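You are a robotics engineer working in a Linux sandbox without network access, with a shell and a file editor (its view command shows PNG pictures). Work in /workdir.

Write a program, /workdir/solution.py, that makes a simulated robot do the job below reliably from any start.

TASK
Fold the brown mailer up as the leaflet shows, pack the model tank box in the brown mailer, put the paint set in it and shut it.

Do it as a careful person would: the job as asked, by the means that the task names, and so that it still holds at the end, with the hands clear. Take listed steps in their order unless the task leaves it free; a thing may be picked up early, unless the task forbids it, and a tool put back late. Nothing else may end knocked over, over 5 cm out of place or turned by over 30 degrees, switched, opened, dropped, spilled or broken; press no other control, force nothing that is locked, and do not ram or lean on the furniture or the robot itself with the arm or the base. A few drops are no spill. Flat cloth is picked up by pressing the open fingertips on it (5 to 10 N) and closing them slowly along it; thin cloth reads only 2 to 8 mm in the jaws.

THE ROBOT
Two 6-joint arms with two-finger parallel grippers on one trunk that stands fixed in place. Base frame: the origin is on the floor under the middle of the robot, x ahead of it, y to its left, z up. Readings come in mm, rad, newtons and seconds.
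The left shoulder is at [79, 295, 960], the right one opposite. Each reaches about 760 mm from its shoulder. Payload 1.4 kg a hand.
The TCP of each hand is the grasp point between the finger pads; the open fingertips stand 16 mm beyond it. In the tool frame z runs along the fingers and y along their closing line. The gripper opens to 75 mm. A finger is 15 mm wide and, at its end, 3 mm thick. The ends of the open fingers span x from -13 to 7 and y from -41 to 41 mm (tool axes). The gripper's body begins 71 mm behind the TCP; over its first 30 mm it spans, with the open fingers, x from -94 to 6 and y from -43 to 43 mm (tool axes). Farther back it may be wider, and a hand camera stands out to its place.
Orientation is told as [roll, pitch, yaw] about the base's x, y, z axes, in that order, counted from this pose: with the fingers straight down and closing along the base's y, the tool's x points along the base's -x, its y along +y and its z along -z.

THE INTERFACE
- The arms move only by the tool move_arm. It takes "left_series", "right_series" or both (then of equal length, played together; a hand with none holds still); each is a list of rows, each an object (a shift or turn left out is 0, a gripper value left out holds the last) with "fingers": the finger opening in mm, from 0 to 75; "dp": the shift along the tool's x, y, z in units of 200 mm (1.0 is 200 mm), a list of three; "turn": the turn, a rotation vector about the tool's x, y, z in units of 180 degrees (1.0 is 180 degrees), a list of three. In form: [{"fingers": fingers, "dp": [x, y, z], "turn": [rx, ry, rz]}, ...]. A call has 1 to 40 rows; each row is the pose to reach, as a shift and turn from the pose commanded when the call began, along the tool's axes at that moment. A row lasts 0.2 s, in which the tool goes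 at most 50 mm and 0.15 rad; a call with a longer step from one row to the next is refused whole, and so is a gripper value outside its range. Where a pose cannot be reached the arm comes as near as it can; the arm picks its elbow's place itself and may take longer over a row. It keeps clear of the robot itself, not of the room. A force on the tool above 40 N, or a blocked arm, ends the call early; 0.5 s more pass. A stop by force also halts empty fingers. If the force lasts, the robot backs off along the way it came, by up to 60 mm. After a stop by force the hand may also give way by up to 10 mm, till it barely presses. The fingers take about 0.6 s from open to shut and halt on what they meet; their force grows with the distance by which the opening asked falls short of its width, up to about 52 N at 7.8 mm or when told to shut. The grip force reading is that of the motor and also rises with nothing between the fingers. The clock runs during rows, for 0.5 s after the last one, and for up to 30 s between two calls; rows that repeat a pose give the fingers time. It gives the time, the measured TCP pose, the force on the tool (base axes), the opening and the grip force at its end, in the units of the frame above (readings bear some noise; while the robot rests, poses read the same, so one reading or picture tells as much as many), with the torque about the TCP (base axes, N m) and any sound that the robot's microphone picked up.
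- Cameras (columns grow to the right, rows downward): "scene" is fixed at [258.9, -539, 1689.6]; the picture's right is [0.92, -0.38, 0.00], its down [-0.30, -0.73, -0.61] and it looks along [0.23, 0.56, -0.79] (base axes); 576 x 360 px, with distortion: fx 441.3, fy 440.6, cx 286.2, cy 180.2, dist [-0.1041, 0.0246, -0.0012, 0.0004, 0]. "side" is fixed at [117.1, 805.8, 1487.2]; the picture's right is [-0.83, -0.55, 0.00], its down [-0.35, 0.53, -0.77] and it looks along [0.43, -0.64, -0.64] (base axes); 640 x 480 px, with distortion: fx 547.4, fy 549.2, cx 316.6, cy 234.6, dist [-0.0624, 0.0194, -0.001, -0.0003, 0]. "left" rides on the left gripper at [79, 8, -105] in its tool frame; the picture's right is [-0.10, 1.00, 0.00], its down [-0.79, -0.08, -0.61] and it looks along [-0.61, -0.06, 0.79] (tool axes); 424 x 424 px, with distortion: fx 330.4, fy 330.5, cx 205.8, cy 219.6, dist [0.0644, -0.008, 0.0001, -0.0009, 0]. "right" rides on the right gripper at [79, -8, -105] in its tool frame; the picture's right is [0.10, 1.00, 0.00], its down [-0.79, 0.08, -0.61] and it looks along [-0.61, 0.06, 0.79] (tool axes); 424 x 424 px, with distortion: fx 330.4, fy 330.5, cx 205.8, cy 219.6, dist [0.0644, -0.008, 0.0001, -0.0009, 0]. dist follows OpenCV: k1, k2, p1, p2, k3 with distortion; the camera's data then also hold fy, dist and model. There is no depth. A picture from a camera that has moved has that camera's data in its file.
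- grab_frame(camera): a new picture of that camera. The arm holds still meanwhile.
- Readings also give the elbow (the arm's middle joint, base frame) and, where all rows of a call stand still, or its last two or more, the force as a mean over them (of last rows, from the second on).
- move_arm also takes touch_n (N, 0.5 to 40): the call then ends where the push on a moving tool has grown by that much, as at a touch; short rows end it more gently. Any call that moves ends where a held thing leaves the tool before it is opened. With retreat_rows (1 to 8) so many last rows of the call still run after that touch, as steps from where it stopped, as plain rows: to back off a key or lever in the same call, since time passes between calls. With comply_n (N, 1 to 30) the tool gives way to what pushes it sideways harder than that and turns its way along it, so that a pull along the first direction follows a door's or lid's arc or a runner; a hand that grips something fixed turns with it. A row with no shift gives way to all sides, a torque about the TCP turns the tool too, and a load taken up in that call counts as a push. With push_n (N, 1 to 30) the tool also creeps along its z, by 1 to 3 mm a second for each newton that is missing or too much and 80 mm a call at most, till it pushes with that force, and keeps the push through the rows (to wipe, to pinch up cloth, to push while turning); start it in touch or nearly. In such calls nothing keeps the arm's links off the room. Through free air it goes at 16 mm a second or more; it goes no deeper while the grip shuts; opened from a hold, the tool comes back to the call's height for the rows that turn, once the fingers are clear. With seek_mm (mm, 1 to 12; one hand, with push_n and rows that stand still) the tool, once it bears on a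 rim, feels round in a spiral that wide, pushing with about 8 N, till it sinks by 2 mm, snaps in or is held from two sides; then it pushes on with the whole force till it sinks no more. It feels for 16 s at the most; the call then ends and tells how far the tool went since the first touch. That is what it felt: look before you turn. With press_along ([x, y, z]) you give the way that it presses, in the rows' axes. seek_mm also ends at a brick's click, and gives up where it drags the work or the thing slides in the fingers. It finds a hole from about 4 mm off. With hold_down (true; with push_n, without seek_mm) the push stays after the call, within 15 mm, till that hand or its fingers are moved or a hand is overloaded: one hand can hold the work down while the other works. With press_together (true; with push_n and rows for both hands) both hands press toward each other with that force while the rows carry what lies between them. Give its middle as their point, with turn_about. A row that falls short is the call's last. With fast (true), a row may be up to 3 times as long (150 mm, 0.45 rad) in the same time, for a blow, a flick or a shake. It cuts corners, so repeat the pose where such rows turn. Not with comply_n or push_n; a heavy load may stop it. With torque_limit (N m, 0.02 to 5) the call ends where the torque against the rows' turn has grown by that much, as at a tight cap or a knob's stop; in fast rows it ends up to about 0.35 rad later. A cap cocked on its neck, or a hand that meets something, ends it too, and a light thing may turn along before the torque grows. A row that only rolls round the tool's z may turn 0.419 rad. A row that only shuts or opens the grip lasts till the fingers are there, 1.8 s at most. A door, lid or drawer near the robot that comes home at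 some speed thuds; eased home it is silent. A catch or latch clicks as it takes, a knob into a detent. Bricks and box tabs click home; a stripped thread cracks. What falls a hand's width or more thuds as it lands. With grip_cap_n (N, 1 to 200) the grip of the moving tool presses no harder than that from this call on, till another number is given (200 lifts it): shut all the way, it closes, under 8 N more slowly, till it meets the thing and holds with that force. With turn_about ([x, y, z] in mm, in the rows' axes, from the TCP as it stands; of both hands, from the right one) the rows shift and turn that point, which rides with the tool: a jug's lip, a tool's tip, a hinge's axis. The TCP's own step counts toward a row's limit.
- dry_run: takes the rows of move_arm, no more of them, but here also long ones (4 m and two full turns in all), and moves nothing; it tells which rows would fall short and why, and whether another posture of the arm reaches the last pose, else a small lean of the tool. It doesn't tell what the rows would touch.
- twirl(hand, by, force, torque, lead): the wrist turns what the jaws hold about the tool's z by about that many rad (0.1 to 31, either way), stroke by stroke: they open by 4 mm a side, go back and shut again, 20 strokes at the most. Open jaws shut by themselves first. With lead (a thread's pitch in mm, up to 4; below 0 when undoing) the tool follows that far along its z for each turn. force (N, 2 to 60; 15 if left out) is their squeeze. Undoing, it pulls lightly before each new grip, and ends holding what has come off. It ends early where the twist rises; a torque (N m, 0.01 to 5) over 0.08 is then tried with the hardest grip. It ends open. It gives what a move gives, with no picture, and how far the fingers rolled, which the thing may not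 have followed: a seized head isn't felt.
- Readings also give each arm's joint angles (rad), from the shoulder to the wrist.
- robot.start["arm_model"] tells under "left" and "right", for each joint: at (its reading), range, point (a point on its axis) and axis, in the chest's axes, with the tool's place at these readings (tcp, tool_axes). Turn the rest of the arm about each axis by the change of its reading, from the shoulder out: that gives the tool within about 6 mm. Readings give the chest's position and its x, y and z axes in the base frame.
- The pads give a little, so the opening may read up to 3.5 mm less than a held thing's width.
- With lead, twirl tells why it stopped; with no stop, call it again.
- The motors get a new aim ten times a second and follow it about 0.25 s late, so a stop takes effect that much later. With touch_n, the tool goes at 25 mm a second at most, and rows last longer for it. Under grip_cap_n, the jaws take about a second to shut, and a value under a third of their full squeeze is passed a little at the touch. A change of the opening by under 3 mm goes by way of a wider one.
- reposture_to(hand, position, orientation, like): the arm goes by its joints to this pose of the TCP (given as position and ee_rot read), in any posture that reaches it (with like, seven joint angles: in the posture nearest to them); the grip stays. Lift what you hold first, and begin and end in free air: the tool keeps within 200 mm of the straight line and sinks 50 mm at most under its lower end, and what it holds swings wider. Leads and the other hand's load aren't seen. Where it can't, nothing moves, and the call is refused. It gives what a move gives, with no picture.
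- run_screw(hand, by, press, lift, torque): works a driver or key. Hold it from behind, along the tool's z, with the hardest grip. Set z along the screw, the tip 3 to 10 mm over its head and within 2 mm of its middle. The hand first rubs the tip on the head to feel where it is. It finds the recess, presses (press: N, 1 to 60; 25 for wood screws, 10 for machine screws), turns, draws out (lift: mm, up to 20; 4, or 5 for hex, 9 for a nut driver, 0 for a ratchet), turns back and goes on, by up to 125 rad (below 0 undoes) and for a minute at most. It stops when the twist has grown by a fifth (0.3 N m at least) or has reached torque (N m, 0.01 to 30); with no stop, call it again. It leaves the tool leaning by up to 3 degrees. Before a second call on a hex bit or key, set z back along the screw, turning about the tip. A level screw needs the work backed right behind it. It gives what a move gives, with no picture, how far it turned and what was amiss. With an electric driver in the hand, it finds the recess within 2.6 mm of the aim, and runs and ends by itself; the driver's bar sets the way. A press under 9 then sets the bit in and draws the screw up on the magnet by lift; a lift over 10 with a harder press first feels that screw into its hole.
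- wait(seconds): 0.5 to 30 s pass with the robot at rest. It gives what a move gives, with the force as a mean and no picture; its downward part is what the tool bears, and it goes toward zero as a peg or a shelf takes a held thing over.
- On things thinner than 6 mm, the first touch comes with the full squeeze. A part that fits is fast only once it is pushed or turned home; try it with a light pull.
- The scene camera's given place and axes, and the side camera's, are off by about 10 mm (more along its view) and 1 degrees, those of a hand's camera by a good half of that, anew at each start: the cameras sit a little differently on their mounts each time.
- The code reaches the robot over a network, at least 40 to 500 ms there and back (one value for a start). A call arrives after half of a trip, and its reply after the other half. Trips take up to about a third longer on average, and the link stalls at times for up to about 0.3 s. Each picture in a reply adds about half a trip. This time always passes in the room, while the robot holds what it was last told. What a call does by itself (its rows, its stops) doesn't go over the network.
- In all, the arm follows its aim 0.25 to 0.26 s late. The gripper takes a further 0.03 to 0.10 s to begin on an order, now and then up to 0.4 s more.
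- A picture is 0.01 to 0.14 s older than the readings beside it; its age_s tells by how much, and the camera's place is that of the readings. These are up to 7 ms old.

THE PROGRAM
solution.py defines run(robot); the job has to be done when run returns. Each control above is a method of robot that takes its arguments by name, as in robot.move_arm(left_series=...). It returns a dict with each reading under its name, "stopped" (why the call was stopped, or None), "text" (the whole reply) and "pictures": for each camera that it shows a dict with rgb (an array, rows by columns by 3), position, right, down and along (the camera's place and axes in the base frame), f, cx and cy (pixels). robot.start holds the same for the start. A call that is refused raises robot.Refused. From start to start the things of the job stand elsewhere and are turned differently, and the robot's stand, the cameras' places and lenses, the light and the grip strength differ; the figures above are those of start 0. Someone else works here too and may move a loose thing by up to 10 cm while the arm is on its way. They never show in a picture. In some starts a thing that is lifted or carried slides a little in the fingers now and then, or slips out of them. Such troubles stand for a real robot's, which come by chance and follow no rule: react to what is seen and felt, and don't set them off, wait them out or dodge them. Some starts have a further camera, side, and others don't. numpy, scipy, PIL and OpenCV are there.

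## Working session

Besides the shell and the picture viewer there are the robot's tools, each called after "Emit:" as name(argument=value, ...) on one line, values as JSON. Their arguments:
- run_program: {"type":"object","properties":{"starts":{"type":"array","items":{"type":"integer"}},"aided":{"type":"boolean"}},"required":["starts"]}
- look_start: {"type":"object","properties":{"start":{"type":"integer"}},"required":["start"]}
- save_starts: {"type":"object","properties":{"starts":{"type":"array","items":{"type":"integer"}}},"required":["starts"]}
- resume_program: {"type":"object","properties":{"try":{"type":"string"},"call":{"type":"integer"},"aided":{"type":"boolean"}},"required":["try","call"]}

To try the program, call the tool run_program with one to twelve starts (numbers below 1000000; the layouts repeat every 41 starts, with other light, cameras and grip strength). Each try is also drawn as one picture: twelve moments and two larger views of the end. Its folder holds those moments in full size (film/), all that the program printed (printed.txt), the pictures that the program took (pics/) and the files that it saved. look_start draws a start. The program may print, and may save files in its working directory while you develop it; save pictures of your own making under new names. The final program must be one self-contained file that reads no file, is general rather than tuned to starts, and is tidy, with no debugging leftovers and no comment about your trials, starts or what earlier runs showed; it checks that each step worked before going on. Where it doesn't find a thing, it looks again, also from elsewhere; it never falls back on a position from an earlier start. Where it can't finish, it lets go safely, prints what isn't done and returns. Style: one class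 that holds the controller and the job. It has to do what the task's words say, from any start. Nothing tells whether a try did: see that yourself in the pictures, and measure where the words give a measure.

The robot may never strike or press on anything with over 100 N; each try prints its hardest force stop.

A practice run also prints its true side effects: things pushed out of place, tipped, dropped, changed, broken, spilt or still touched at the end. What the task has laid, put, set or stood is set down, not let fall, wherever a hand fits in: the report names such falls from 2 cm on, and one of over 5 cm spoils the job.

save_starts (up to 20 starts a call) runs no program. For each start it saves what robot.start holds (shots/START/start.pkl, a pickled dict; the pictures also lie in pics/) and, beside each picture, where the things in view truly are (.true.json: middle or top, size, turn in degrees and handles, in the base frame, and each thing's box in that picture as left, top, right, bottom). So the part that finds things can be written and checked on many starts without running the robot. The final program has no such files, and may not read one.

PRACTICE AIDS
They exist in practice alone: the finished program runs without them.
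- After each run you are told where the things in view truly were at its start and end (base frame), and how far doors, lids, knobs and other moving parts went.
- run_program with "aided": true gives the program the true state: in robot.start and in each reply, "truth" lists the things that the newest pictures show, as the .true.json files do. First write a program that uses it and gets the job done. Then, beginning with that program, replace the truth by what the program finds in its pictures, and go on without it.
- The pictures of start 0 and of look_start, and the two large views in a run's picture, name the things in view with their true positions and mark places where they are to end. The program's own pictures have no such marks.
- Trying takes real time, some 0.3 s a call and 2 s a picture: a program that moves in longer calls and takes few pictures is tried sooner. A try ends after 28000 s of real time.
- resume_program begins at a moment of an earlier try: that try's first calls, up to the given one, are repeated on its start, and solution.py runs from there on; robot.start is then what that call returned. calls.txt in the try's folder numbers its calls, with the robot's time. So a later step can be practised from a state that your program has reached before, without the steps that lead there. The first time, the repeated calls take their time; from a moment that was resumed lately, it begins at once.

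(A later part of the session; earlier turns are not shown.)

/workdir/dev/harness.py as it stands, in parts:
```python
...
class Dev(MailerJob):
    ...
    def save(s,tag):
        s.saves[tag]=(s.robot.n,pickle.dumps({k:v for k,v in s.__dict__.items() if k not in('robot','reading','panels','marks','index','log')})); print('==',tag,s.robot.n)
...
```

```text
truly, parts that move: brown mailer right front ear turns from 90 (shut) to 0 (open) degrees: -0 at the start, -1.2 to 168.1 on the way, 89.4 at the end; brown mailer right inner wall turns from 90 (shut) to 0 (open) degrees: -0 at the start, -0 to 111.7 on the way, 94.2 at the end; brown mailer right wall top turns from 90 (shut) to 0 (open) degrees: -0 at the start, -0 to 98.6 on the way, 85.1 at the end; brown mailer right outer wall turns from 90 (shut) to 0 (open) degrees: -0 at the start, -0 to 90.3 on the way, 89.6 at the end; brown mailer left inner wall turns from 90 (shut) to 0 (open) degrees: -0 at the start, -0 to 110.3 on the way, 84.8 at the end; brown mailer front wall turns from 90 (shut) to 0 (open) degrees: 0 at the start, 0 to 129.5 on the way, 87.8 at the end; brown mailer left front ear turns from 90 (shut) to 0 (open) degrees: -0 at the start, -0.9 to 166 on the way, 89.4 at the end; brown mailer right back ear turns from 90 (shut) to 0 (open) degrees: 0 at the start, -40.6 to 172 on the way, 89.5 at the end
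Could not close the right side yet: the right hand found nothing to press on
The mailer is folded, packed and shut.

start 335: the program ran to its end; ended at 971 s after 540 calls; force stops 0; side effects: none; picture: runs/088_start335/film.png
truly, at the start (base frame, mm): brown mailer middle [444.0, 130.0, 751.0], turned -117.0 degrees; model tank box middle [403.0, 473.0, 760.0], turned -8.0 degrees; brown mailer inside top [447.0, 128.0, 753.0], turned -117.0 degrees; paint set middle [569.0, -124.0, 758.0], turned -10.0 degrees; brown mailer left front ear middle [420.0, 262.0, 751.0], turned to -0.0 degrees (shut 90.0, open 0.0); brown mailer right inner wall middle [360.0, -36.0, 751.0], turned to -0.0 degrees (shut 90.0, open 0.0); brown mailer right wall top middle [375.0, -7.0, 751.0], turned to -0.0 degrees (shut 90.0, open 0.0)
truly, at the end (base frame, mm): brown mailer middle [364.0, 7.0, 751.0], turned -94.0 degrees; model tank box middle [372.0, 13.0, 763.0], turned -94.0 degrees; brown mailer inside top [368.0, 7.0, 753.0], turned -94.0 degrees; paint set middle [365.0, 4.0, 782.0], turned 87.0 degrees; brown mailer right wall top middle [359.0, -78.0, 813.0], turned to 85.7 degrees (shut 90.0, open 0.0); brown mailer left wall top middle [370.0, 92.0, 813.0], turned to 85.6 degrees (shut 90.0, open 0.0); brown mailer left front ear middle [338.0, 94.0, 782.0], turned to 89.4 degrees (shut 90.0, open 0.0); brown mailer right front ear middle [327.0, -76.0, 782.0], turned to 89.4 degrees (shut 90.0, open 0.0); brown mailer right outer wall middle [358.0, -81.0, 782.0], turned to 89.6 degrees (shut 90.0, open 0.0); brown mailer left outer wall middle [370.0, 95.0, 782.0], turned to 89.6 degrees (shut 90.0, open 0.0); brown mailer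 right inner wall middle [359.0, -74.0, 783.0], turned to 93.6 degrees (shut 90.0, open 0.0); brown mailer right lid wing middle [360.0, -69.0, 788.0], turned to 92.0 degrees (shut 90.0, open 0.0); brown mailer left inner wall middle [370.0, 88.0, 783.0], turned to 93.7 degrees (shut 90.0, open 0.0); brown mailer right back ear middle [387.0, -80.0, 780.0], turned to 89.5 degrees (shut 90.0, open 0.0); brown mailer left lid wing middle [371.0, 83.0, 788.0], turned to 91.1 degrees (shut 90.0, open 0.0); brown mailer left back ear middle [398.0, 90.0, 780.0], turned to 89.5 degrees (shut 90.0, open 0.0)
truly, parts that move: brown mailer left front ear turns from 90 (shut) to 0 (open) degrees: -0 at the start, -0.8 to 167.2 on the way, 89.4 at the end; brown mailer right inner wall turns from 90 (shut) to 0 (open) degrees: -0 at the start, -0 to 110.2 on the way, 93.6 at the end; brown mailer right wall top turns from 90 (shut) to 0 (open) degrees: -0 at the start, -0 to 91 on the way, 85.7 at the end; brown mailer front wall turns from 90 (shut) to 0 (open) degrees: 0 at the start, 0 to 130.7 on the way, 84.8 at the end; brown mailer left outer wall turns from 90 (shut) to 0 (open) degrees: -0 at the start, -0.2 to 90.4 on the way, 89.6 at the end; brown mailer left wall top turns from 90 (shut) to 0 (open) degrees: -0 at the start, -0.6 to 90.7 on the way, 85.6 at the end; brown mailer left inner wall turns from 90 (shut) to 0 (open) degrees: -0 at the start, -0 to 110.9 on the way, 93.7 at the end; brown mailer right front ear turns from 90 (shut) to 0 (open) degrees: -0 at the start, -1.2 to 167.2 on the way, 89.4 at the end
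Could not make room yet: the right hand found nothing to press on
Could not close the right side yet: the right hand found nothing to press on
The mailer is folded, packed and shut.

start 297: the program ran to its end; ended at 991 s after 522 calls; force stops 0; side effects: none; picture: runs/088_start297/film.png
truly, at the start (base frame, mm): brown mailer middle [328.0, -25.0, 751.0], turned -118.0 degrees; model tank box middle [384.0, 339.0, 760.0], turned 44.0 degrees; brown mailer inside top [331.0, -27.0, 753.0], turned -118.0 degrees; paint set middle [599.0, -282.0, 758.0], turned -118.0 degrees; brown mailer left front ear middle [307.0, 108.0, 751.0], turned to -0.0 degrees (shut 90.0, open 0.0); brown mailer left outer wall middle [384.0, 80.0, 751.0], turned to -0.0 degrees (shut 90.0, open 0.0); brown mailer left wall top middle [400.0, 110.0, 751.0], turned to -0.0 degrees (shut 90.0, open 0.0); brown mailer front wall middle [256.0, 14.0, 751.0], turned to 0.0 degrees (shut 90.0, open 0.0); brown mailer left inner wall middle [415.0, 139.0, 751.0], turned to -0.0 degrees (shut 90.0, open 0.0); brown mailer left back ear middle [449.0, 32.0, 751.0], turned to 0.0 degrees (shut 90.0, open 0.0); brown mailer back wall middle [400.0, -64.0, 751.0], turned to -0.0 degrees (shut 90.0, open 0.0); brown mailer right front ear middle [206.0, -82.0, 751.0], turned to -0.0 degrees (shut 90.0, open 0.0); brown mailer right outer wall middle [271.0, -130.0, 751.0], turned to -0.0 degrees (shut 90.0, open 0.0); brown mailer left lid wing middle [518.0, -14.0, 751.0], turned to 0.0 degrees (shut 90.0, open 0.0); brown mailer right inner wall middle [240.0, -189.0, 751.0], turned to -0.0 degrees (shut 90.0, open 0.0); brown mailer lid middle [471.0, -102.0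, 751.0], turned to -0.0 degrees (shut 90.0, open 0.0)
truly, at the end (base frame, mm): brown mailer middle [368.0, -20.0, 751.0], turned -96.0 degrees; model tank box middle [368.0, -17.0, 763.0], turned -97.0 degrees; brown mailer inside top [372.0, -21.0, 753.0], turned -96.0 degrees; paint set middle [369.0, -26.0, 782.0], turned -96.0 degrees; brown mailer right wall top middle [359.0, -105.0, 813.0], turned to 85.3 degrees (shut 90.0, open 0.0); brown mailer right outer wall middle [359.0, -108.0, 782.0], turned to 89.6 degrees (shut 90.0, open 0.0); brown mailer right front ear middle [329.0, -102.0, 782.0], turned to 89.4 degrees (shut 90.0, open 0.0); brown mailer right inner wall middle [360.0, -101.0, 783.0], turned to 94.0 degrees (shut 90.0, open 0.0); brown mailer right lid wing middle [362.0, -96.0, 788.0], turned to 92.1 degrees (shut 90.0, open 0.0); brown mailer left wall top middle [377.0, 65.0, 813.0], turned to 86.6 degrees (shut 90.0, open 0.0); brown mailer left front ear middle [347.0, 68.0, 782.0], turned to 89.4 degrees (shut 90.0, open 0.0); brown mailer left outer wall middle [378.0, 68.0, 782.0], turned to 89.5 degrees (shut 90.0, open 0.0); brown mailer left inner wall middle [377.0, 61.0, 783.0], turned to 92.7 degrees (shut 90.0, open 0.0); brown mailer left lid wing middle [378.0, 56.0, 788.0], turned to 91.5 degrees (shut 90.0, open 0.0); brown mailer lid middle [369.0, -20.0, 810.0], turned to 91.5 degrees (shut 90.0, open 0.0); brown mailer left back ear middle [405.0, 62.0, 780.0], turned to 89.5 degrees (shut 90.0, open 0.0)
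truly, parts that move: brown mailer left front ear turns from 90 (shut) to 0 (open) degrees: -0 at the start, -0.7 to 167.3 on the way, 89.4 at the end; brown mailer left outer wall turns from 90 (shut) to 0 (open) degrees: -0 at the start, -0 to 90.4 on the way, 89.5 at the end; brown mailer left wall top turns from 90 (shut) to 0 (open) degrees: -0 at the start, -0.5 to 94.3 on the way, 86.6 at the end; brown mailer front wall turns from 90 (shut) to 0 (open) degrees: 0 at the start, 0 to 130.2 on the way, 87.5 at the end; brown mailer left inner wall turns from 90 (shut) to 0 (open) degrees: -0 at the start, -0 to 112.8 on the way, 92.7 at the end; brown mailer left back ear turns from 90 (shut) to 0 (open) degrees: 0 at the start, -33.7 to 172 on the way, 89.5 at the end; brown mailer back wall turns from 90 (shut) to 0 (open) degrees: -0 at the start, -0 to 151.2 on the way, 91.2 at the end; brown mailer right front ear turns from 90 (shut) to 0 (open) degrees: -0 at the start, -0 to 167.1 on the way, 89.4 at the end
The mailer is folded, packed and shut.

start 298: the program ran to its end; ended at 921 s after 500 calls; force stops 0; side effects: none; picture: runs/088_start298/film.png
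truly, at the start (base frame, mm): brown mailer middle [391.0, 108.0, 751.0], turned -103.0 degrees; model tank box middle [483.0, 381.0, 760.0], turned -79.0 degrees; brown mailer inside top [395.0, 107.0, 753.0], turned -103.0 degrees; paint set middle [536.0, -116.0, 758.0], turned 102.0 degrees; brown mailer left front ear middle [337.0, 231.0, 751.0], turned to -0.0 degrees (shut 90.0, open 0.0); brown mailer left outer wall middle [418.0, 224.0, 751.0], turned to -0.0 degrees (shut 90.0, open 0.0); brown mailer left wall top middle [425.0, 257.0, 751.0], turned to -0.0 degrees (shut 90.0, open 0.0); brown mailer front wall middle [311.0, 127.0, 751.0], turned to 0.0 degrees (shut 90.0, open 0.0); brown mailer left inner wall middle [433.0, 289.0, 751.0], turned to -0.0 degrees (shut 90.0, open 0.0); brown mailer left back ear middle [494.0, 195.0, 751.0], turned to 0.0 degrees (shut 90.0, open 0.0); brown mailer back wall middle [471.0, 90.0, 751.0], turned to -0.0 degrees (shut 90.0, open 0.0); brown mailer right front ear middle [288.0, 22.0, 751.0], turned to -0.0 degrees (shut 90.0, open 0.0); brown mailer right outer wall middle [364.0, -8.0, 751.0], turned to -0.0 degrees (shut 90.0, open 0.0); brown mailer left lid wing middle [572.0, 169.0, 751.0], turned to 0.0 degrees (shut 90.0, open 0.0); brown mailer right inner wall middle [349.0, -73.0, 751.0], turned to -0.0 degrees (shut 90.0, open 0.0); brown mailer right wall top middle [357.0, -41.0, 751.0], turned to -0.0 degrees (shut 90.0, open 0.0)
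truly, at the end (base frame, mm): brown mailer middle [389.0, 0.0, 751.0], turned -98.0 degrees; model tank box middle [393.0, 2.0, 763.0], turned 81.0 degrees; brown mailer inside top [393.0, 0.0, 753.0], turned -98.0 degrees; paint set middle [390.0, 1.0, 782.0], turned 83.0 degrees; brown mailer left wall top middle [401.0, 85.0, 813.0], turned to 85.4 degrees (shut 90.0, open 0.0); brown mailer right wall top middle [376.0, -84.0, 813.0], turned to 85.8 degrees (shut 90.0, open 0.0); brown mailer left front ear middle [372.0, 89.0, 781.0], turned to 89.4 degrees (shut 90.0, open 0.0); brown mailer left outer wall middle [402.0, 88.0, 782.0], turned to 89.6 degrees (shut 90.0, open 0.0); brown mailer right outer wall middle [376.0, -87.0, 782.0], turned to 89.6 degrees (shut 90.0, open 0.0); brown mailer right front ear middle [347.0, -80.0, 781.0], turned to 89.4 degrees (shut 90.0, open 0.0); brown mailer left inner wall middle [400.0, 81.0, 783.0], turned to 93.9 degrees (shut 90.0, open 0.0); brown mailer left lid wing middle [401.0, 75.0, 788.0], turned to 92.3 degrees (shut 90.0, open 0.0); brown mailer right inner wall middle [377.0, -80.0, 783.0], turned to 93.5 degrees (shut 90.0, open 0.0); brown mailer right lid wing middle [379.0, -76.0, 788.0], turned to 91.6 degrees (shut 90.0, open 0.0); brown mailer right back ear middle [404.0, -88.0, 780.0], turned to 89.5 degrees (shut 90.0, open 0.0); brown mailer left back ear middle [429.0, 80.0, 780.0], turned to 89.5 degrees (shut 90.0, open 0.0)
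truly, parts that move: brown mailer left front ear turns from 90 (shut) to 0 (open) degrees: -0 at the start, -0.9 to 167.5 on the way, 89.4 at the end; brown mailer left outer wall turns from 90 (shut) to 0 (open) degrees: -0 at the start, -0 to 90.4 on the way, 89.6 at the end; brown mailer left wall top turns from 90 (shut) to 0 (open) degrees: -0 at the start, -0.5 to 94.9 on the way, 85.4 at the end; brown mailer front wall turns from 90 (shut) to 0 (open) degrees: 0 at the start, 0 to 130.2 on the way, 88.4 at the end; brown mailer left inner wall turns from 90 (shut) to 0 (open) degrees: -0 at the start, -0 to 111 on the way, 93.9 at the end; brown mailer left back ear turns from 90 (shut) to 0 (open) degrees: 0 at the start, -35.1 to 172 on the way, 89.5 at the end; brown mailer back wall turns from 90 (shut) to 0 (open) degrees: -0 at the start, -0.3 to 151.6 on the way, 91.2 at the end; brown mailer right front ear turns from 90 (shut) to 0 (open) degrees: -0 at the start, -0.8 to 166.1 on the way, 89.4 at the end
The mailer is folded, packed and shut.

start 299: the program ran to its end; ended at 865 s after 482 calls; force stops 0; side effects: none; picture: runs/088_start299/film.png
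truly, at the start (base frame, mm): brown mailer middle [363.0, -13.0, 751.0], turned -88.0 degrees; model tank box middle [434.0, 338.0, 760.0], turned 78.0 degrees; brown mailer inside top [367.0, -13.0, 753.0], turned -88.0 degrees; paint set middle [593.0, -220.0, 758.0], turned 4.0 degrees; brown mailer left wall top middle [357.0, 140.0, 751.0], turned to -0.0 degrees (shut 90.0, open 0.0); brown mailer left front ear middle [278.0, 91.0, 751.0], turned to -0.0 degrees (shut 90.0, open 0.0); brown mailer left inner wall middle [356.0, 173.0, 751.0], turned to -0.0 degrees (shut 90.0, open 0.0); brown mailer left outer wall middle [358.0, 106.0, 751.0], turned to -0.0 degrees (shut 90.0, open 0.0); brown mailer left back ear middle [439.0, 98.0, 751.0], turned to 0.0 degrees (shut 90.0, open 0.0); brown mailer front wall middle [282.0, -16.0, 751.0], turned to 0.0 degrees (shut 90.0, open 0.0); brown mailer back wall middle [445.0, -10.0, 751.0], turned to -0.0 degrees (shut 90.0, open 0.0); brown mailer left lid wing middle [522.0, 92.0, 751.0], turned to 0.0 degrees (shut 90.0, open 0.0); brown mailer right front ear middle [287.0, -124.0, 751.0], turned to -0.0 degrees (shut 90.0, open 0.0); brown mailer lid middle [525.0, -7.0, 751.0], turned to -0.0 degrees (shut 90.0, open 0.0); brown mailer right outer wall middle [368.0, -132.0, 751.0], turned to -0.0 degrees (shut 90.0, open 0.0); brown mailer right back ear middle [448.0, -117.0, 751.0], turned to 0.0 degrees (shut 90.0, open 0.0)
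truly, at the end (base frame, mm): brown mailer middle [375.0, -22.0, 751.0], turned -98.0 degrees; model tank box middle [377.0, -20.0, 763.0], turned -97.0 degrees; brown mailer inside top [379.0, -23.0, 753.0], turned -98.0 degrees; paint set middle [378.0, -21.0, 782.0], turned 81.0 degrees; brown mailer right wall top middle [363.0, -106.0, 813.0], turned to 88.1 degrees (shut 90.0, open 0.0); brown mailer right outer wall middle [362.0, -110.0, 782.0], turned to 89.5 degrees (shut 90.0, open 0.0); brown mailer right front ear middle [332.0, -102.0, 782.0], turned to 89.4 degrees (shut 90.0, open 0.0); brown mailer right inner wall middle [363.0, -102.0, 783.0], turned to 91.3 degrees (shut 90.0, open 0.0); brown mailer right lid wing middle [365.0, -98.0, 788.0], turned to 91.8 degrees (shut 90.0, open 0.0); brown mailer right back ear middle [391.0, -110.0, 780.0], turned to 89.5 degrees (shut 90.0, open 0.0); brown mailer left wall top middle [388.0, 62.0, 813.0], turned to 86.8 degrees (shut 90.0, open 0.0); brown mailer left front ear middle [358.0, 67.0, 782.0], turned to 89.4 degrees (shut 90.0, open 0.0); brown mailer left outer wall middle [388.0, 66.0, 782.0], turned to 89.5 degrees (shut 90.0, open 0.0); brown mailer left inner wall middle [387.0, 59.0, 783.0], turned to 92.5 degrees (shut 90.0, open 0.0); brown mailer left lid wing middle [388.0, 54.0, 788.0], turned to 91.0 degrees (shut 90.0, open 0.0); brown mailer left back ear middle [416.0, 58.0, 780.0], turned to 89.5 degrees (shut 90.0, open 0.0)
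truly, parts that move: brown mailer left wall top turns from 90 (shut) to 0 (open) degrees: -0 at the start, -0.5 to 99.1 on the way, 86.8 at the end; brown mailer left front ear turns from 90 (shut) to 0 (open) degrees: -0 at the start, -1.4 to 167 on the way, 89.4 at the end; brown mailer left inner wall turns from 90 (shut) to 0 (open) degrees: -0 at the start, -0 to 110.3 on the way, 92.5 at the end; brown mailer left outer wall turns from 90 (shut) to 0 (open) degrees: -0 at the start, -0 to 90.4 on the way, 89.5 at the end; brown mailer left back ear turns from 90 (shut) to 0 (open) degrees: 0 at the start, -38.6 to 172 on the way, 89.5 at the end; brown mailer front wall turns from 90 (shut) to 0 (open) degrees: 0 at the start, 0 to 130.3 on the way, 86.7 at the end; brown mailer back wall turns from 90 (shut) to 0 (open) degrees: -0 at the start, -0.2 to 152.8 on the way, 91.1 at the end; brown mailer left lid wing turns from 90 (shut) to 0 (open) degrees: 0 at the start, 0 to 172 on the way, 91 at the end
The mailer is folded, packed and shut.

start 300: the program ran to its end; ended at 912 s after 496 calls; force stops 0; side effects: none; picture: runs/088_start300/film.png
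truly, at the start (base frame, mm): brown mailer middle [471.0, -92.0, 751.0], turned -74.0 degrees; model tank box middle [521.0, 225.0, 760.0], turned -25.0 degrees; brown mailer inside top [475.0, -91.0, 753.0], turned -74.0 degrees; paint set middle [644.0, -257.0, 758.0], turned 29.0 degrees; brown mailer right front ear middle [424.0, -218.0, 751.0], turned to -0.0 degrees (shut 90.0, open 0.0); brown mailer front wall middle [393.0, -115.0, 751.0], turned to 0.0 degrees (shut 90.0, open 0.0); brown mailer right outer wall middle [505.0, -206.0, 751.0], turned to -0.0 degrees (shut 90.0, open 0.0); brown mailer right wall top middle [514.0, -239.0, 751.0], turned to -0.0 degrees (shut 90.0, open 0.0); brown mailer left front ear middle [364.0, -12.0, 751.0], turned to -0.0 degrees (shut 90.0, open 0.0); brown mailer right inner wall middle [524.0, -271.0, 751.0], turned to -0.0 degrees (shut 90.0, open 0.0); brown mailer left outer wall middle [438.0, 22.0, 751.0], turned to -0.0 degrees (shut 90.0, open 0.0); brown mailer right back ear middle [579.0, -173.0, 751.0], turned to 0.0 degrees (shut 90.0, open 0.0); brown mailer back wall middle [550.0, -69.0, 751.0], turned to -0.0 degrees (shut 90.0, open 0.0); brown mailer left wall top middle [428.0, 54.0, 751.0], turned to -0.0 degrees (shut 90.0, open 0.0); brown mailer left back ear middle [518.0, 34.0, 751.0], turned to 0.0 degrees (shut 90.0, open 0.0); brown mailer left inner wall middle [419.0, 86.0, 751.0], turned to -0.0 degrees (shut 90.0, open 0.0)
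truly, at the end (base frame, mm): brown mailer middle [383.0, -89.0, 751.0], turned -102.0 degrees; model tank box middle [386.0, -86.0, 763.0], turned -101.0 degrees; brown mailer inside top [387.0, -90.0, 753.0], turned -102.0 degrees; paint set middle [390.0, -95.0, 782.0], turned 78.0 degrees; brown mailer right wall top middle [366.0, -173.0, 813.0], turned to 86.3 degrees (shut 90.0, open 0.0); brown mailer right front ear middle [337.0, -167.0, 781.0], turned to 89.4 degrees (shut 90.0, open 0.0); brown mailer right outer wall middle [365.0, -176.0, 782.0], turned to 89.6 degrees (shut 90.0, open 0.0); brown mailer right inner wall middle [367.0, -169.0, 783.0], turned to 93.0 degrees (shut 90.0, open 0.0); brown mailer right lid wing middle [369.0, -164.0, 788.0], turned to 92.9 degrees (shut 90.0, open 0.0); brown mailer right back ear middle [394.0, -179.0, 780.0], turned to 89.5 degrees (shut 90.0, open 0.0); brown mailer lid middle [383.0, -90.0, 810.0], turned to 91.4 degrees (shut 90.0, open 0.0); brown mailer front wall middle [332.0, -79.0, 782.0], turned to 88.9 degrees (shut 90.0, open 0.0); brown mailer tuck flap middle [335.0, -80.0, 781.0], turned to 88.1 degrees (shut 90.0, open 0.0); brown mailer back wall middle [433.0, -100.0, 782.0], turned to 91.2 degrees (shut 90.0, open 0.0); brown mailer left wall top middle [400.0, -6.0, 813.0], turned to 87.2 degrees (shut 90.0, open 0.0); brown mailer left lid wing middle [399.0, -15.0, 788.0], turned to 91.4 degrees (shut 90.0, open 0.0)
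truly, parts that move: brown mailer right front ear turns from 90 (shut) to 0 (open) degrees: -0 at the start, -0 to 167.4 on the way, 89.4 at the end; brown mailer front wall turns from 90 (shut) to 0 (open) degrees: 0 at the start, 0 to 131 on the way, 88.9 at the end; brown mailer right outer wall turns from 90 (shut) to 0 (open) degrees: -0 at the start, -0 to 90.4 on the way, 89.6 at the end; brown mailer right wall top turns from 90 (shut) to 0 (open) degrees: -0 at the start, -0 to 99 on the way, 86.3 at the end; brown mailer left front ear turns from 90 (shut) to 0 (open) degrees: -0 at the start, -1 to 167.5 on the way, 89.4 at the end; brown mailer right inner wall turns from 90 (shut) to 0 (open) degrees: -0 at the start, -0 to 110.3 on the way, 93 at the end; brown mailer left outer wall turns from 90 (shut) to 0 (open) degrees: -0 at the start, -0 to 90.4 on the way, 89.5 at the end; brown mailer right back ear turns from 90 (shut) to 0 (open) degrees: 0 at the start, -39.5 to 172 on the way, 89.5 at the end
The mailer is folded, packed and shut.

start 302: the program ran to its end; ended at 1066 s after 498 calls; force stops 0; side effects: none; picture: runs/088_start302/film.png
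truly, at the start (base frame, mm): brown mailer middle [352.0, -45.0, 751.0], turned -82.0 degrees; model tank box middle [354.0, 335.0, 760.0], turned 98.0 degrees; brown mailer inside top [356.0, -44.0, 753.0], turned -82.0 degrees; paint set middle [644.0, -171.0, 758.0], turned 157.0 degrees; brown mailer left inner wall middle [325.0, 139.0, 751.0], turned to -0.0 degrees (shut 90.0, open 0.0); brown mailer left wall top middle [330.0, 107.0, 751.0], turned to -0.0 degrees (shut 90.0, open 0.0); brown mailer left outer wall middle [335.0, 73.0, 751.0], turned to -0.0 degrees (shut 90.0, open 0.0); brown mailer left front ear middle [257.0, 50.0, 751.0], turned to -0.0 degrees (shut 90.0, open 0.0); brown mailer left back ear middle [416.0, 74.0, 751.0], turned to 0.0 degrees (shut 90.0, open 0.0); brown mailer front wall middle [271.0, -56.0, 751.0], turned to 0.0 degrees (shut 90.0, open 0.0); brown mailer left lid wing middle [498.0, 78.0, 751.0], turned to 0.0 degrees (shut 90.0, open 0.0); brown mailer back wall middle [433.0, -32.0, 751.0], turned to -0.0 degrees (shut 90.0, open 0.0); brown mailer right inner wall middle [379.0, -228.0, 751.0], turned to -0.0 degrees (shut 90.0, open 0.0); brown mailer lid middle [513.0, -21.0, 751.0], turned to -0.0 degrees (shut 90.0, open 0.0); mailer leaflet middle [568.0, 351.0, 883.0], turned -100.0 degrees; brown mailer right wall top middle [375.0, -196.0, 751.0], turned to -0.0 degrees (shut 90.0, open 0.0)
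truly, at the end (base frame, mm): brown mailer middle [369.0, -44.0, 751.0], turned -99.0 degrees; model tank box middle [372.0, -40.0, 763.0], turned -101.0 degrees; brown mailer inside top [372.0, -45.0, 753.0], turned -99.0 degrees; paint set middle [371.0, -47.0, 782.0], turned -100.0 degrees; brown mailer right wall top middle [355.0, -128.0, 813.0], turned to 85.2 degrees (shut 90.0, open 0.0); brown mailer right outer wall middle [354.0, -132.0, 782.0], turned to 89.6 degrees (shut 90.0, open 0.0); brown mailer right front ear middle [326.0, -124.0, 781.0], turned to 89.4 degrees (shut 90.0, open 0.0); brown mailer right inner wall middle [355.0, -125.0, 783.0], turned to 94.1 degrees (shut 90.0, open 0.0); brown mailer right lid wing middle [357.0, -119.0, 789.0], turned to 93.2 degrees (shut 90.0, open 0.0); brown mailer right back ear middle [382.0, -133.0, 780.0], turned to 89.5 degrees (shut 90.0, open 0.0); brown mailer left wall top middle [383.0, 40.0, 813.0], turned to 86.9 degrees (shut 90.0, open 0.0); brown mailer lid middle [369.0, -44.0, 811.0], turned to 90.4 degrees (shut 90.0, open 0.0); brown mailer left outer wall middle [383.0, 43.0, 782.0], turned to 89.5 degrees (shut 90.0, open 0.0); brown mailer left inner wall middle [382.0, 36.0, 783.0], turned to 92.4 degrees (shut 90.0, open 0.0); mailer leaflet middle [601.0, 343.0, 883.0], turned -93.0 degrees; brown mailer left lid wing middle [382.0, 30.0, 789.0], turned to 93.3 degrees (shut 90.0, open 0.0)
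truly, parts that move: brown mailer left inner wall turns from 90 (shut) to 0 (open) degrees: -0 at the start, -0 to 111.2 on the way, 92.4 at the end; brown mailer left wall top turns from 90 (shut) to 0 (open) degrees: -0 at the start, -0.5 to 98.5 on the way, 86.9 at the end; brown mailer left outer wall turns from 90 (shut) to 0 (open) degrees: -0 at the start, -1.3 to 90.4 on the way, 89.5 at the end; brown mailer left front ear turns from 90 (shut) to 0 (open) degrees: -0 at the start, -1.4 to 167.7 on the way, 89.4 at the end; brown mailer left back ear turns from 90 (shut) to 0 (open) degrees: 0 at the start, -41.2 to 172 on the way, 89.5 at the end; brown mailer front wall turns from 90 (shut) to 0 (open) degrees: 0 at the start, 0 to 130.1 on the way, 89 at the end; brown mailer left lid wing turns from 90 (shut) to 0 (open) degrees: 0 at the start, 0 to 172 on the way, 93.3 at the end; brown mailer back wall turns from 90 (shut) to 0 (open) degrees: -0 at the start, -0.1 to 153.2 on the way, 91.2 at the end
The mailer is folded, packed and shut.

start 303: the program ran to its end; ended at 947 s after 503 calls; force stops 0; side effects: none; picture: runs/088_start303/film.png
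truly, at the start (base frame, mm): brown mailer middle [387.0, 73.0, 751.0], turned -100.0 degrees; model tank box middle [291.0, 315.0, 760.0], turned 15.0 degrees; brown mailer inside top [391.0, 72.0, 753.0], turned -100.0 degrees; paint set middle [561.0, -141.0, 758.0], turned 175.0 degrees; brown mailer left inner wall middle [419.0, 256.0, 751.0], turned to -0.0 degrees (shut 90.0, open 0.0); brown mailer left front ear middle [326.0, 193.0, 751.0], turned to -0.0 degrees (shut 90.0, open 0.0); brown mailer left wall top middle [413.0, 224.0, 751.0], turned to -0.0 degrees (shut 90.0, open 0.0); brown mailer left outer wall middle [407.0, 190.0, 751.0], turned to -0.0 degrees (shut 90.0, open 0.0); brown mailer left back ear middle [485.0, 165.0, 751.0], turned to 0.0 degrees (shut 90.0, open 0.0); brown mailer front wall middle [307.0, 87.0, 751.0], turned to 0.0 degrees (shut 90.0, open 0.0); brown mailer back wall middle [468.0, 59.0, 751.0], turned to -0.0 degrees (shut 90.0, open 0.0); brown mailer left lid wing middle [564.0, 143.0, 751.0], turned to 0.0 degrees (shut 90.0, open 0.0); mailer leaflet middle [605.0, 436.0, 883.0], turned -91.0 degrees; brown mailer right front ear middle [289.0, -19.0, 751.0], turned to -0.0 degrees (shut 90.0, open 0.0); brown mailer lid middle [547.0, 45.0, 751.0], turned to -0.0 degrees (shut 90.0, open 0.0); brown mailer right inner wall middle [355.0, -110.0, 751.0], turned to -0.0 degrees (shut 90.0, open 0.0)
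truly, at the end (base frame, mm): brown mailer middle [381.0, -7.0, 751.0], turned -94.0 degrees; model tank box middle [384.0, -5.0, 763.0], turned -93.0 degrees; brown mailer inside top [385.0, -7.0, 753.0], turned -94.0 degrees; paint set middle [382.0, -8.0, 782.0], turned -94.0 degrees; brown mailer right wall top middle [374.0, -91.0, 813.0], turned to 86.9 degrees (shut 90.0, open 0.0); brown mailer right front ear middle [345.0, -89.0, 781.0], turned to 89.4 degrees (shut 90.0, open 0.0); brown mailer right outer wall middle [374.0, -95.0, 782.0], turned to 89.5 degrees (shut 90.0, open 0.0); brown mailer right inner wall middle [374.0, -88.0, 783.0], turned to 92.4 degrees (shut 90.0, open 0.0); brown mailer right lid wing middle [376.0, -83.0, 788.0], turned to 92.1 degrees (shut 90.0, open 0.0); brown mailer left wall top middle [387.0, 78.0, 813.0], turned to 89.1 degrees (shut 90.0, open 0.0); brown mailer right back ear middle [402.0, -94.0, 780.0], turned to 89.5 degrees (shut 90.0, open 0.0); brown mailer left front ear middle [358.0, 81.0, 781.0], turned to 89.4 degrees (shut 90.0, open 0.0); brown mailer left outer wall middle [387.0, 82.0, 782.0], turned to 89.5 degrees (shut 90.0, open 0.0); brown mailer left inner wall middle [387.0, 75.0, 783.0], turned to 90.2 degrees (shut 90.0, open 0.0); brown mailer left lid wing middle [388.0, 69.0, 788.0], turned to 92.2 degrees (shut 90.0, open 0.0); brown mailer left back ear middle [415.0, 76.0, 780.0], turned to 89.5 degrees (shut 90.0, open 0.0)
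truly, parts that move: brown mailer left inner wall turns from 90 (shut) to 0 (open) degrees: -0 at the start, -0 to 111.8 on the way, 90.2 at the end; brown mailer left front ear turns from 90 (shut) to 0 (open) degrees: -0 at the start, -0.9 to 165.9 on the way, 89.4 at the end; brown mailer left wall top turns from 90 (shut) to 0 (open) degrees: -0 at the start, -0.5 to 99 on the way, 89.1 at the end; brown mailer left outer wall turns from 90 (shut) to 0 (open) degrees: -0 at the start, -0 to 90.4 on the way, 89.5 at the end; brown mailer left back ear turns from 90 (shut) to 0 (open) degrees: 0 at the start, -36.8 to 172 on the way, 89.5 at the end; brown mailer front wall turns from 90 (shut) to 0 (open) degrees: 0 at the start, 0 to 131.3 on the way, 89 at the end; brown mailer back wall turns from 90 (shut) to 0 (open) degrees: -0 at the start, -0.1 to 152.1 on the way, 91.3 at the end; brown mailer left lid wing turns from 90 (shut) to 0 (open) degrees: 0 at the start, 0 to 172 on the way, 92.2 at the end
The mailer is folded, packed and shut.
```

```bash
cd /workdir; cmp solution.py runs/088_start303/solution.py && echo same; python - <<'E'
from PIL import Image
im=Image.new('RGB',(1920,1200))
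for k,s in enumerate([332,334,333,335,297,298,299,300,302,303]):
    f=Image.open(f'runs/088_start{s}/film.png'); w,h=f.size
    im.paste(f.crop((0,h-400,640,h)).resize((480,300)),((k%4)*480,(k//4)*300))
im.crop((0,0,1920,900)).save('/tmp/e.png')
E
```

```text
same
```

View /tmp/e.png

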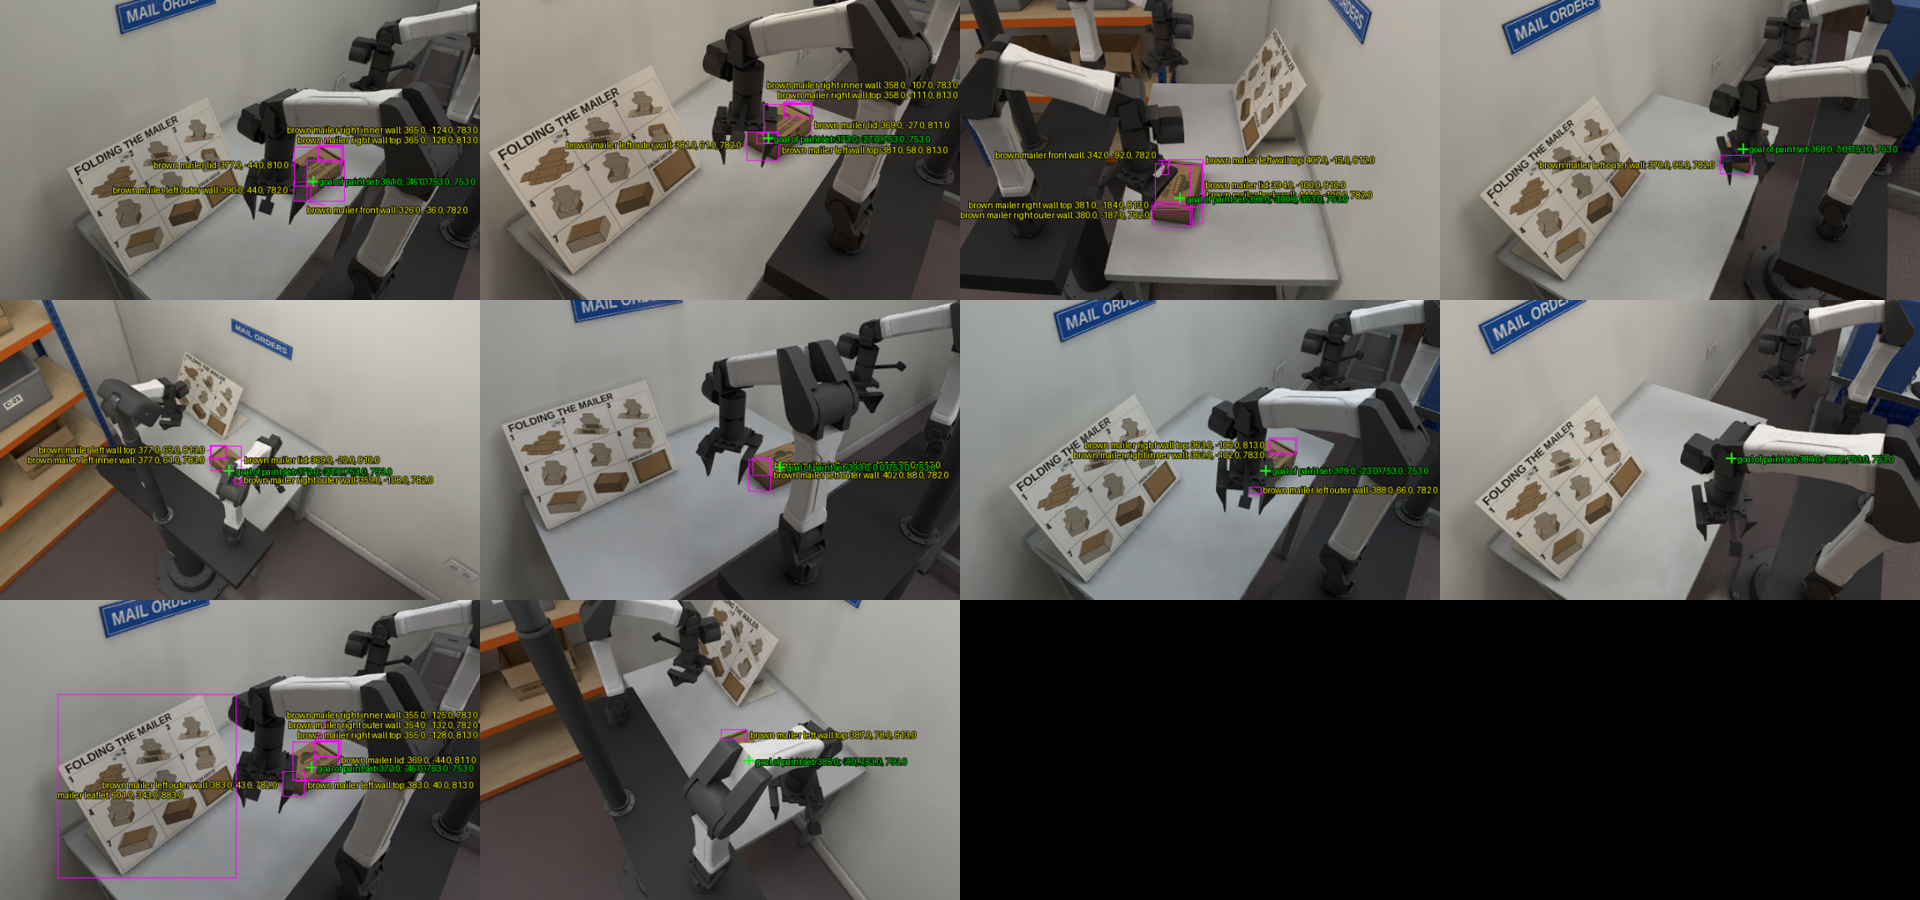

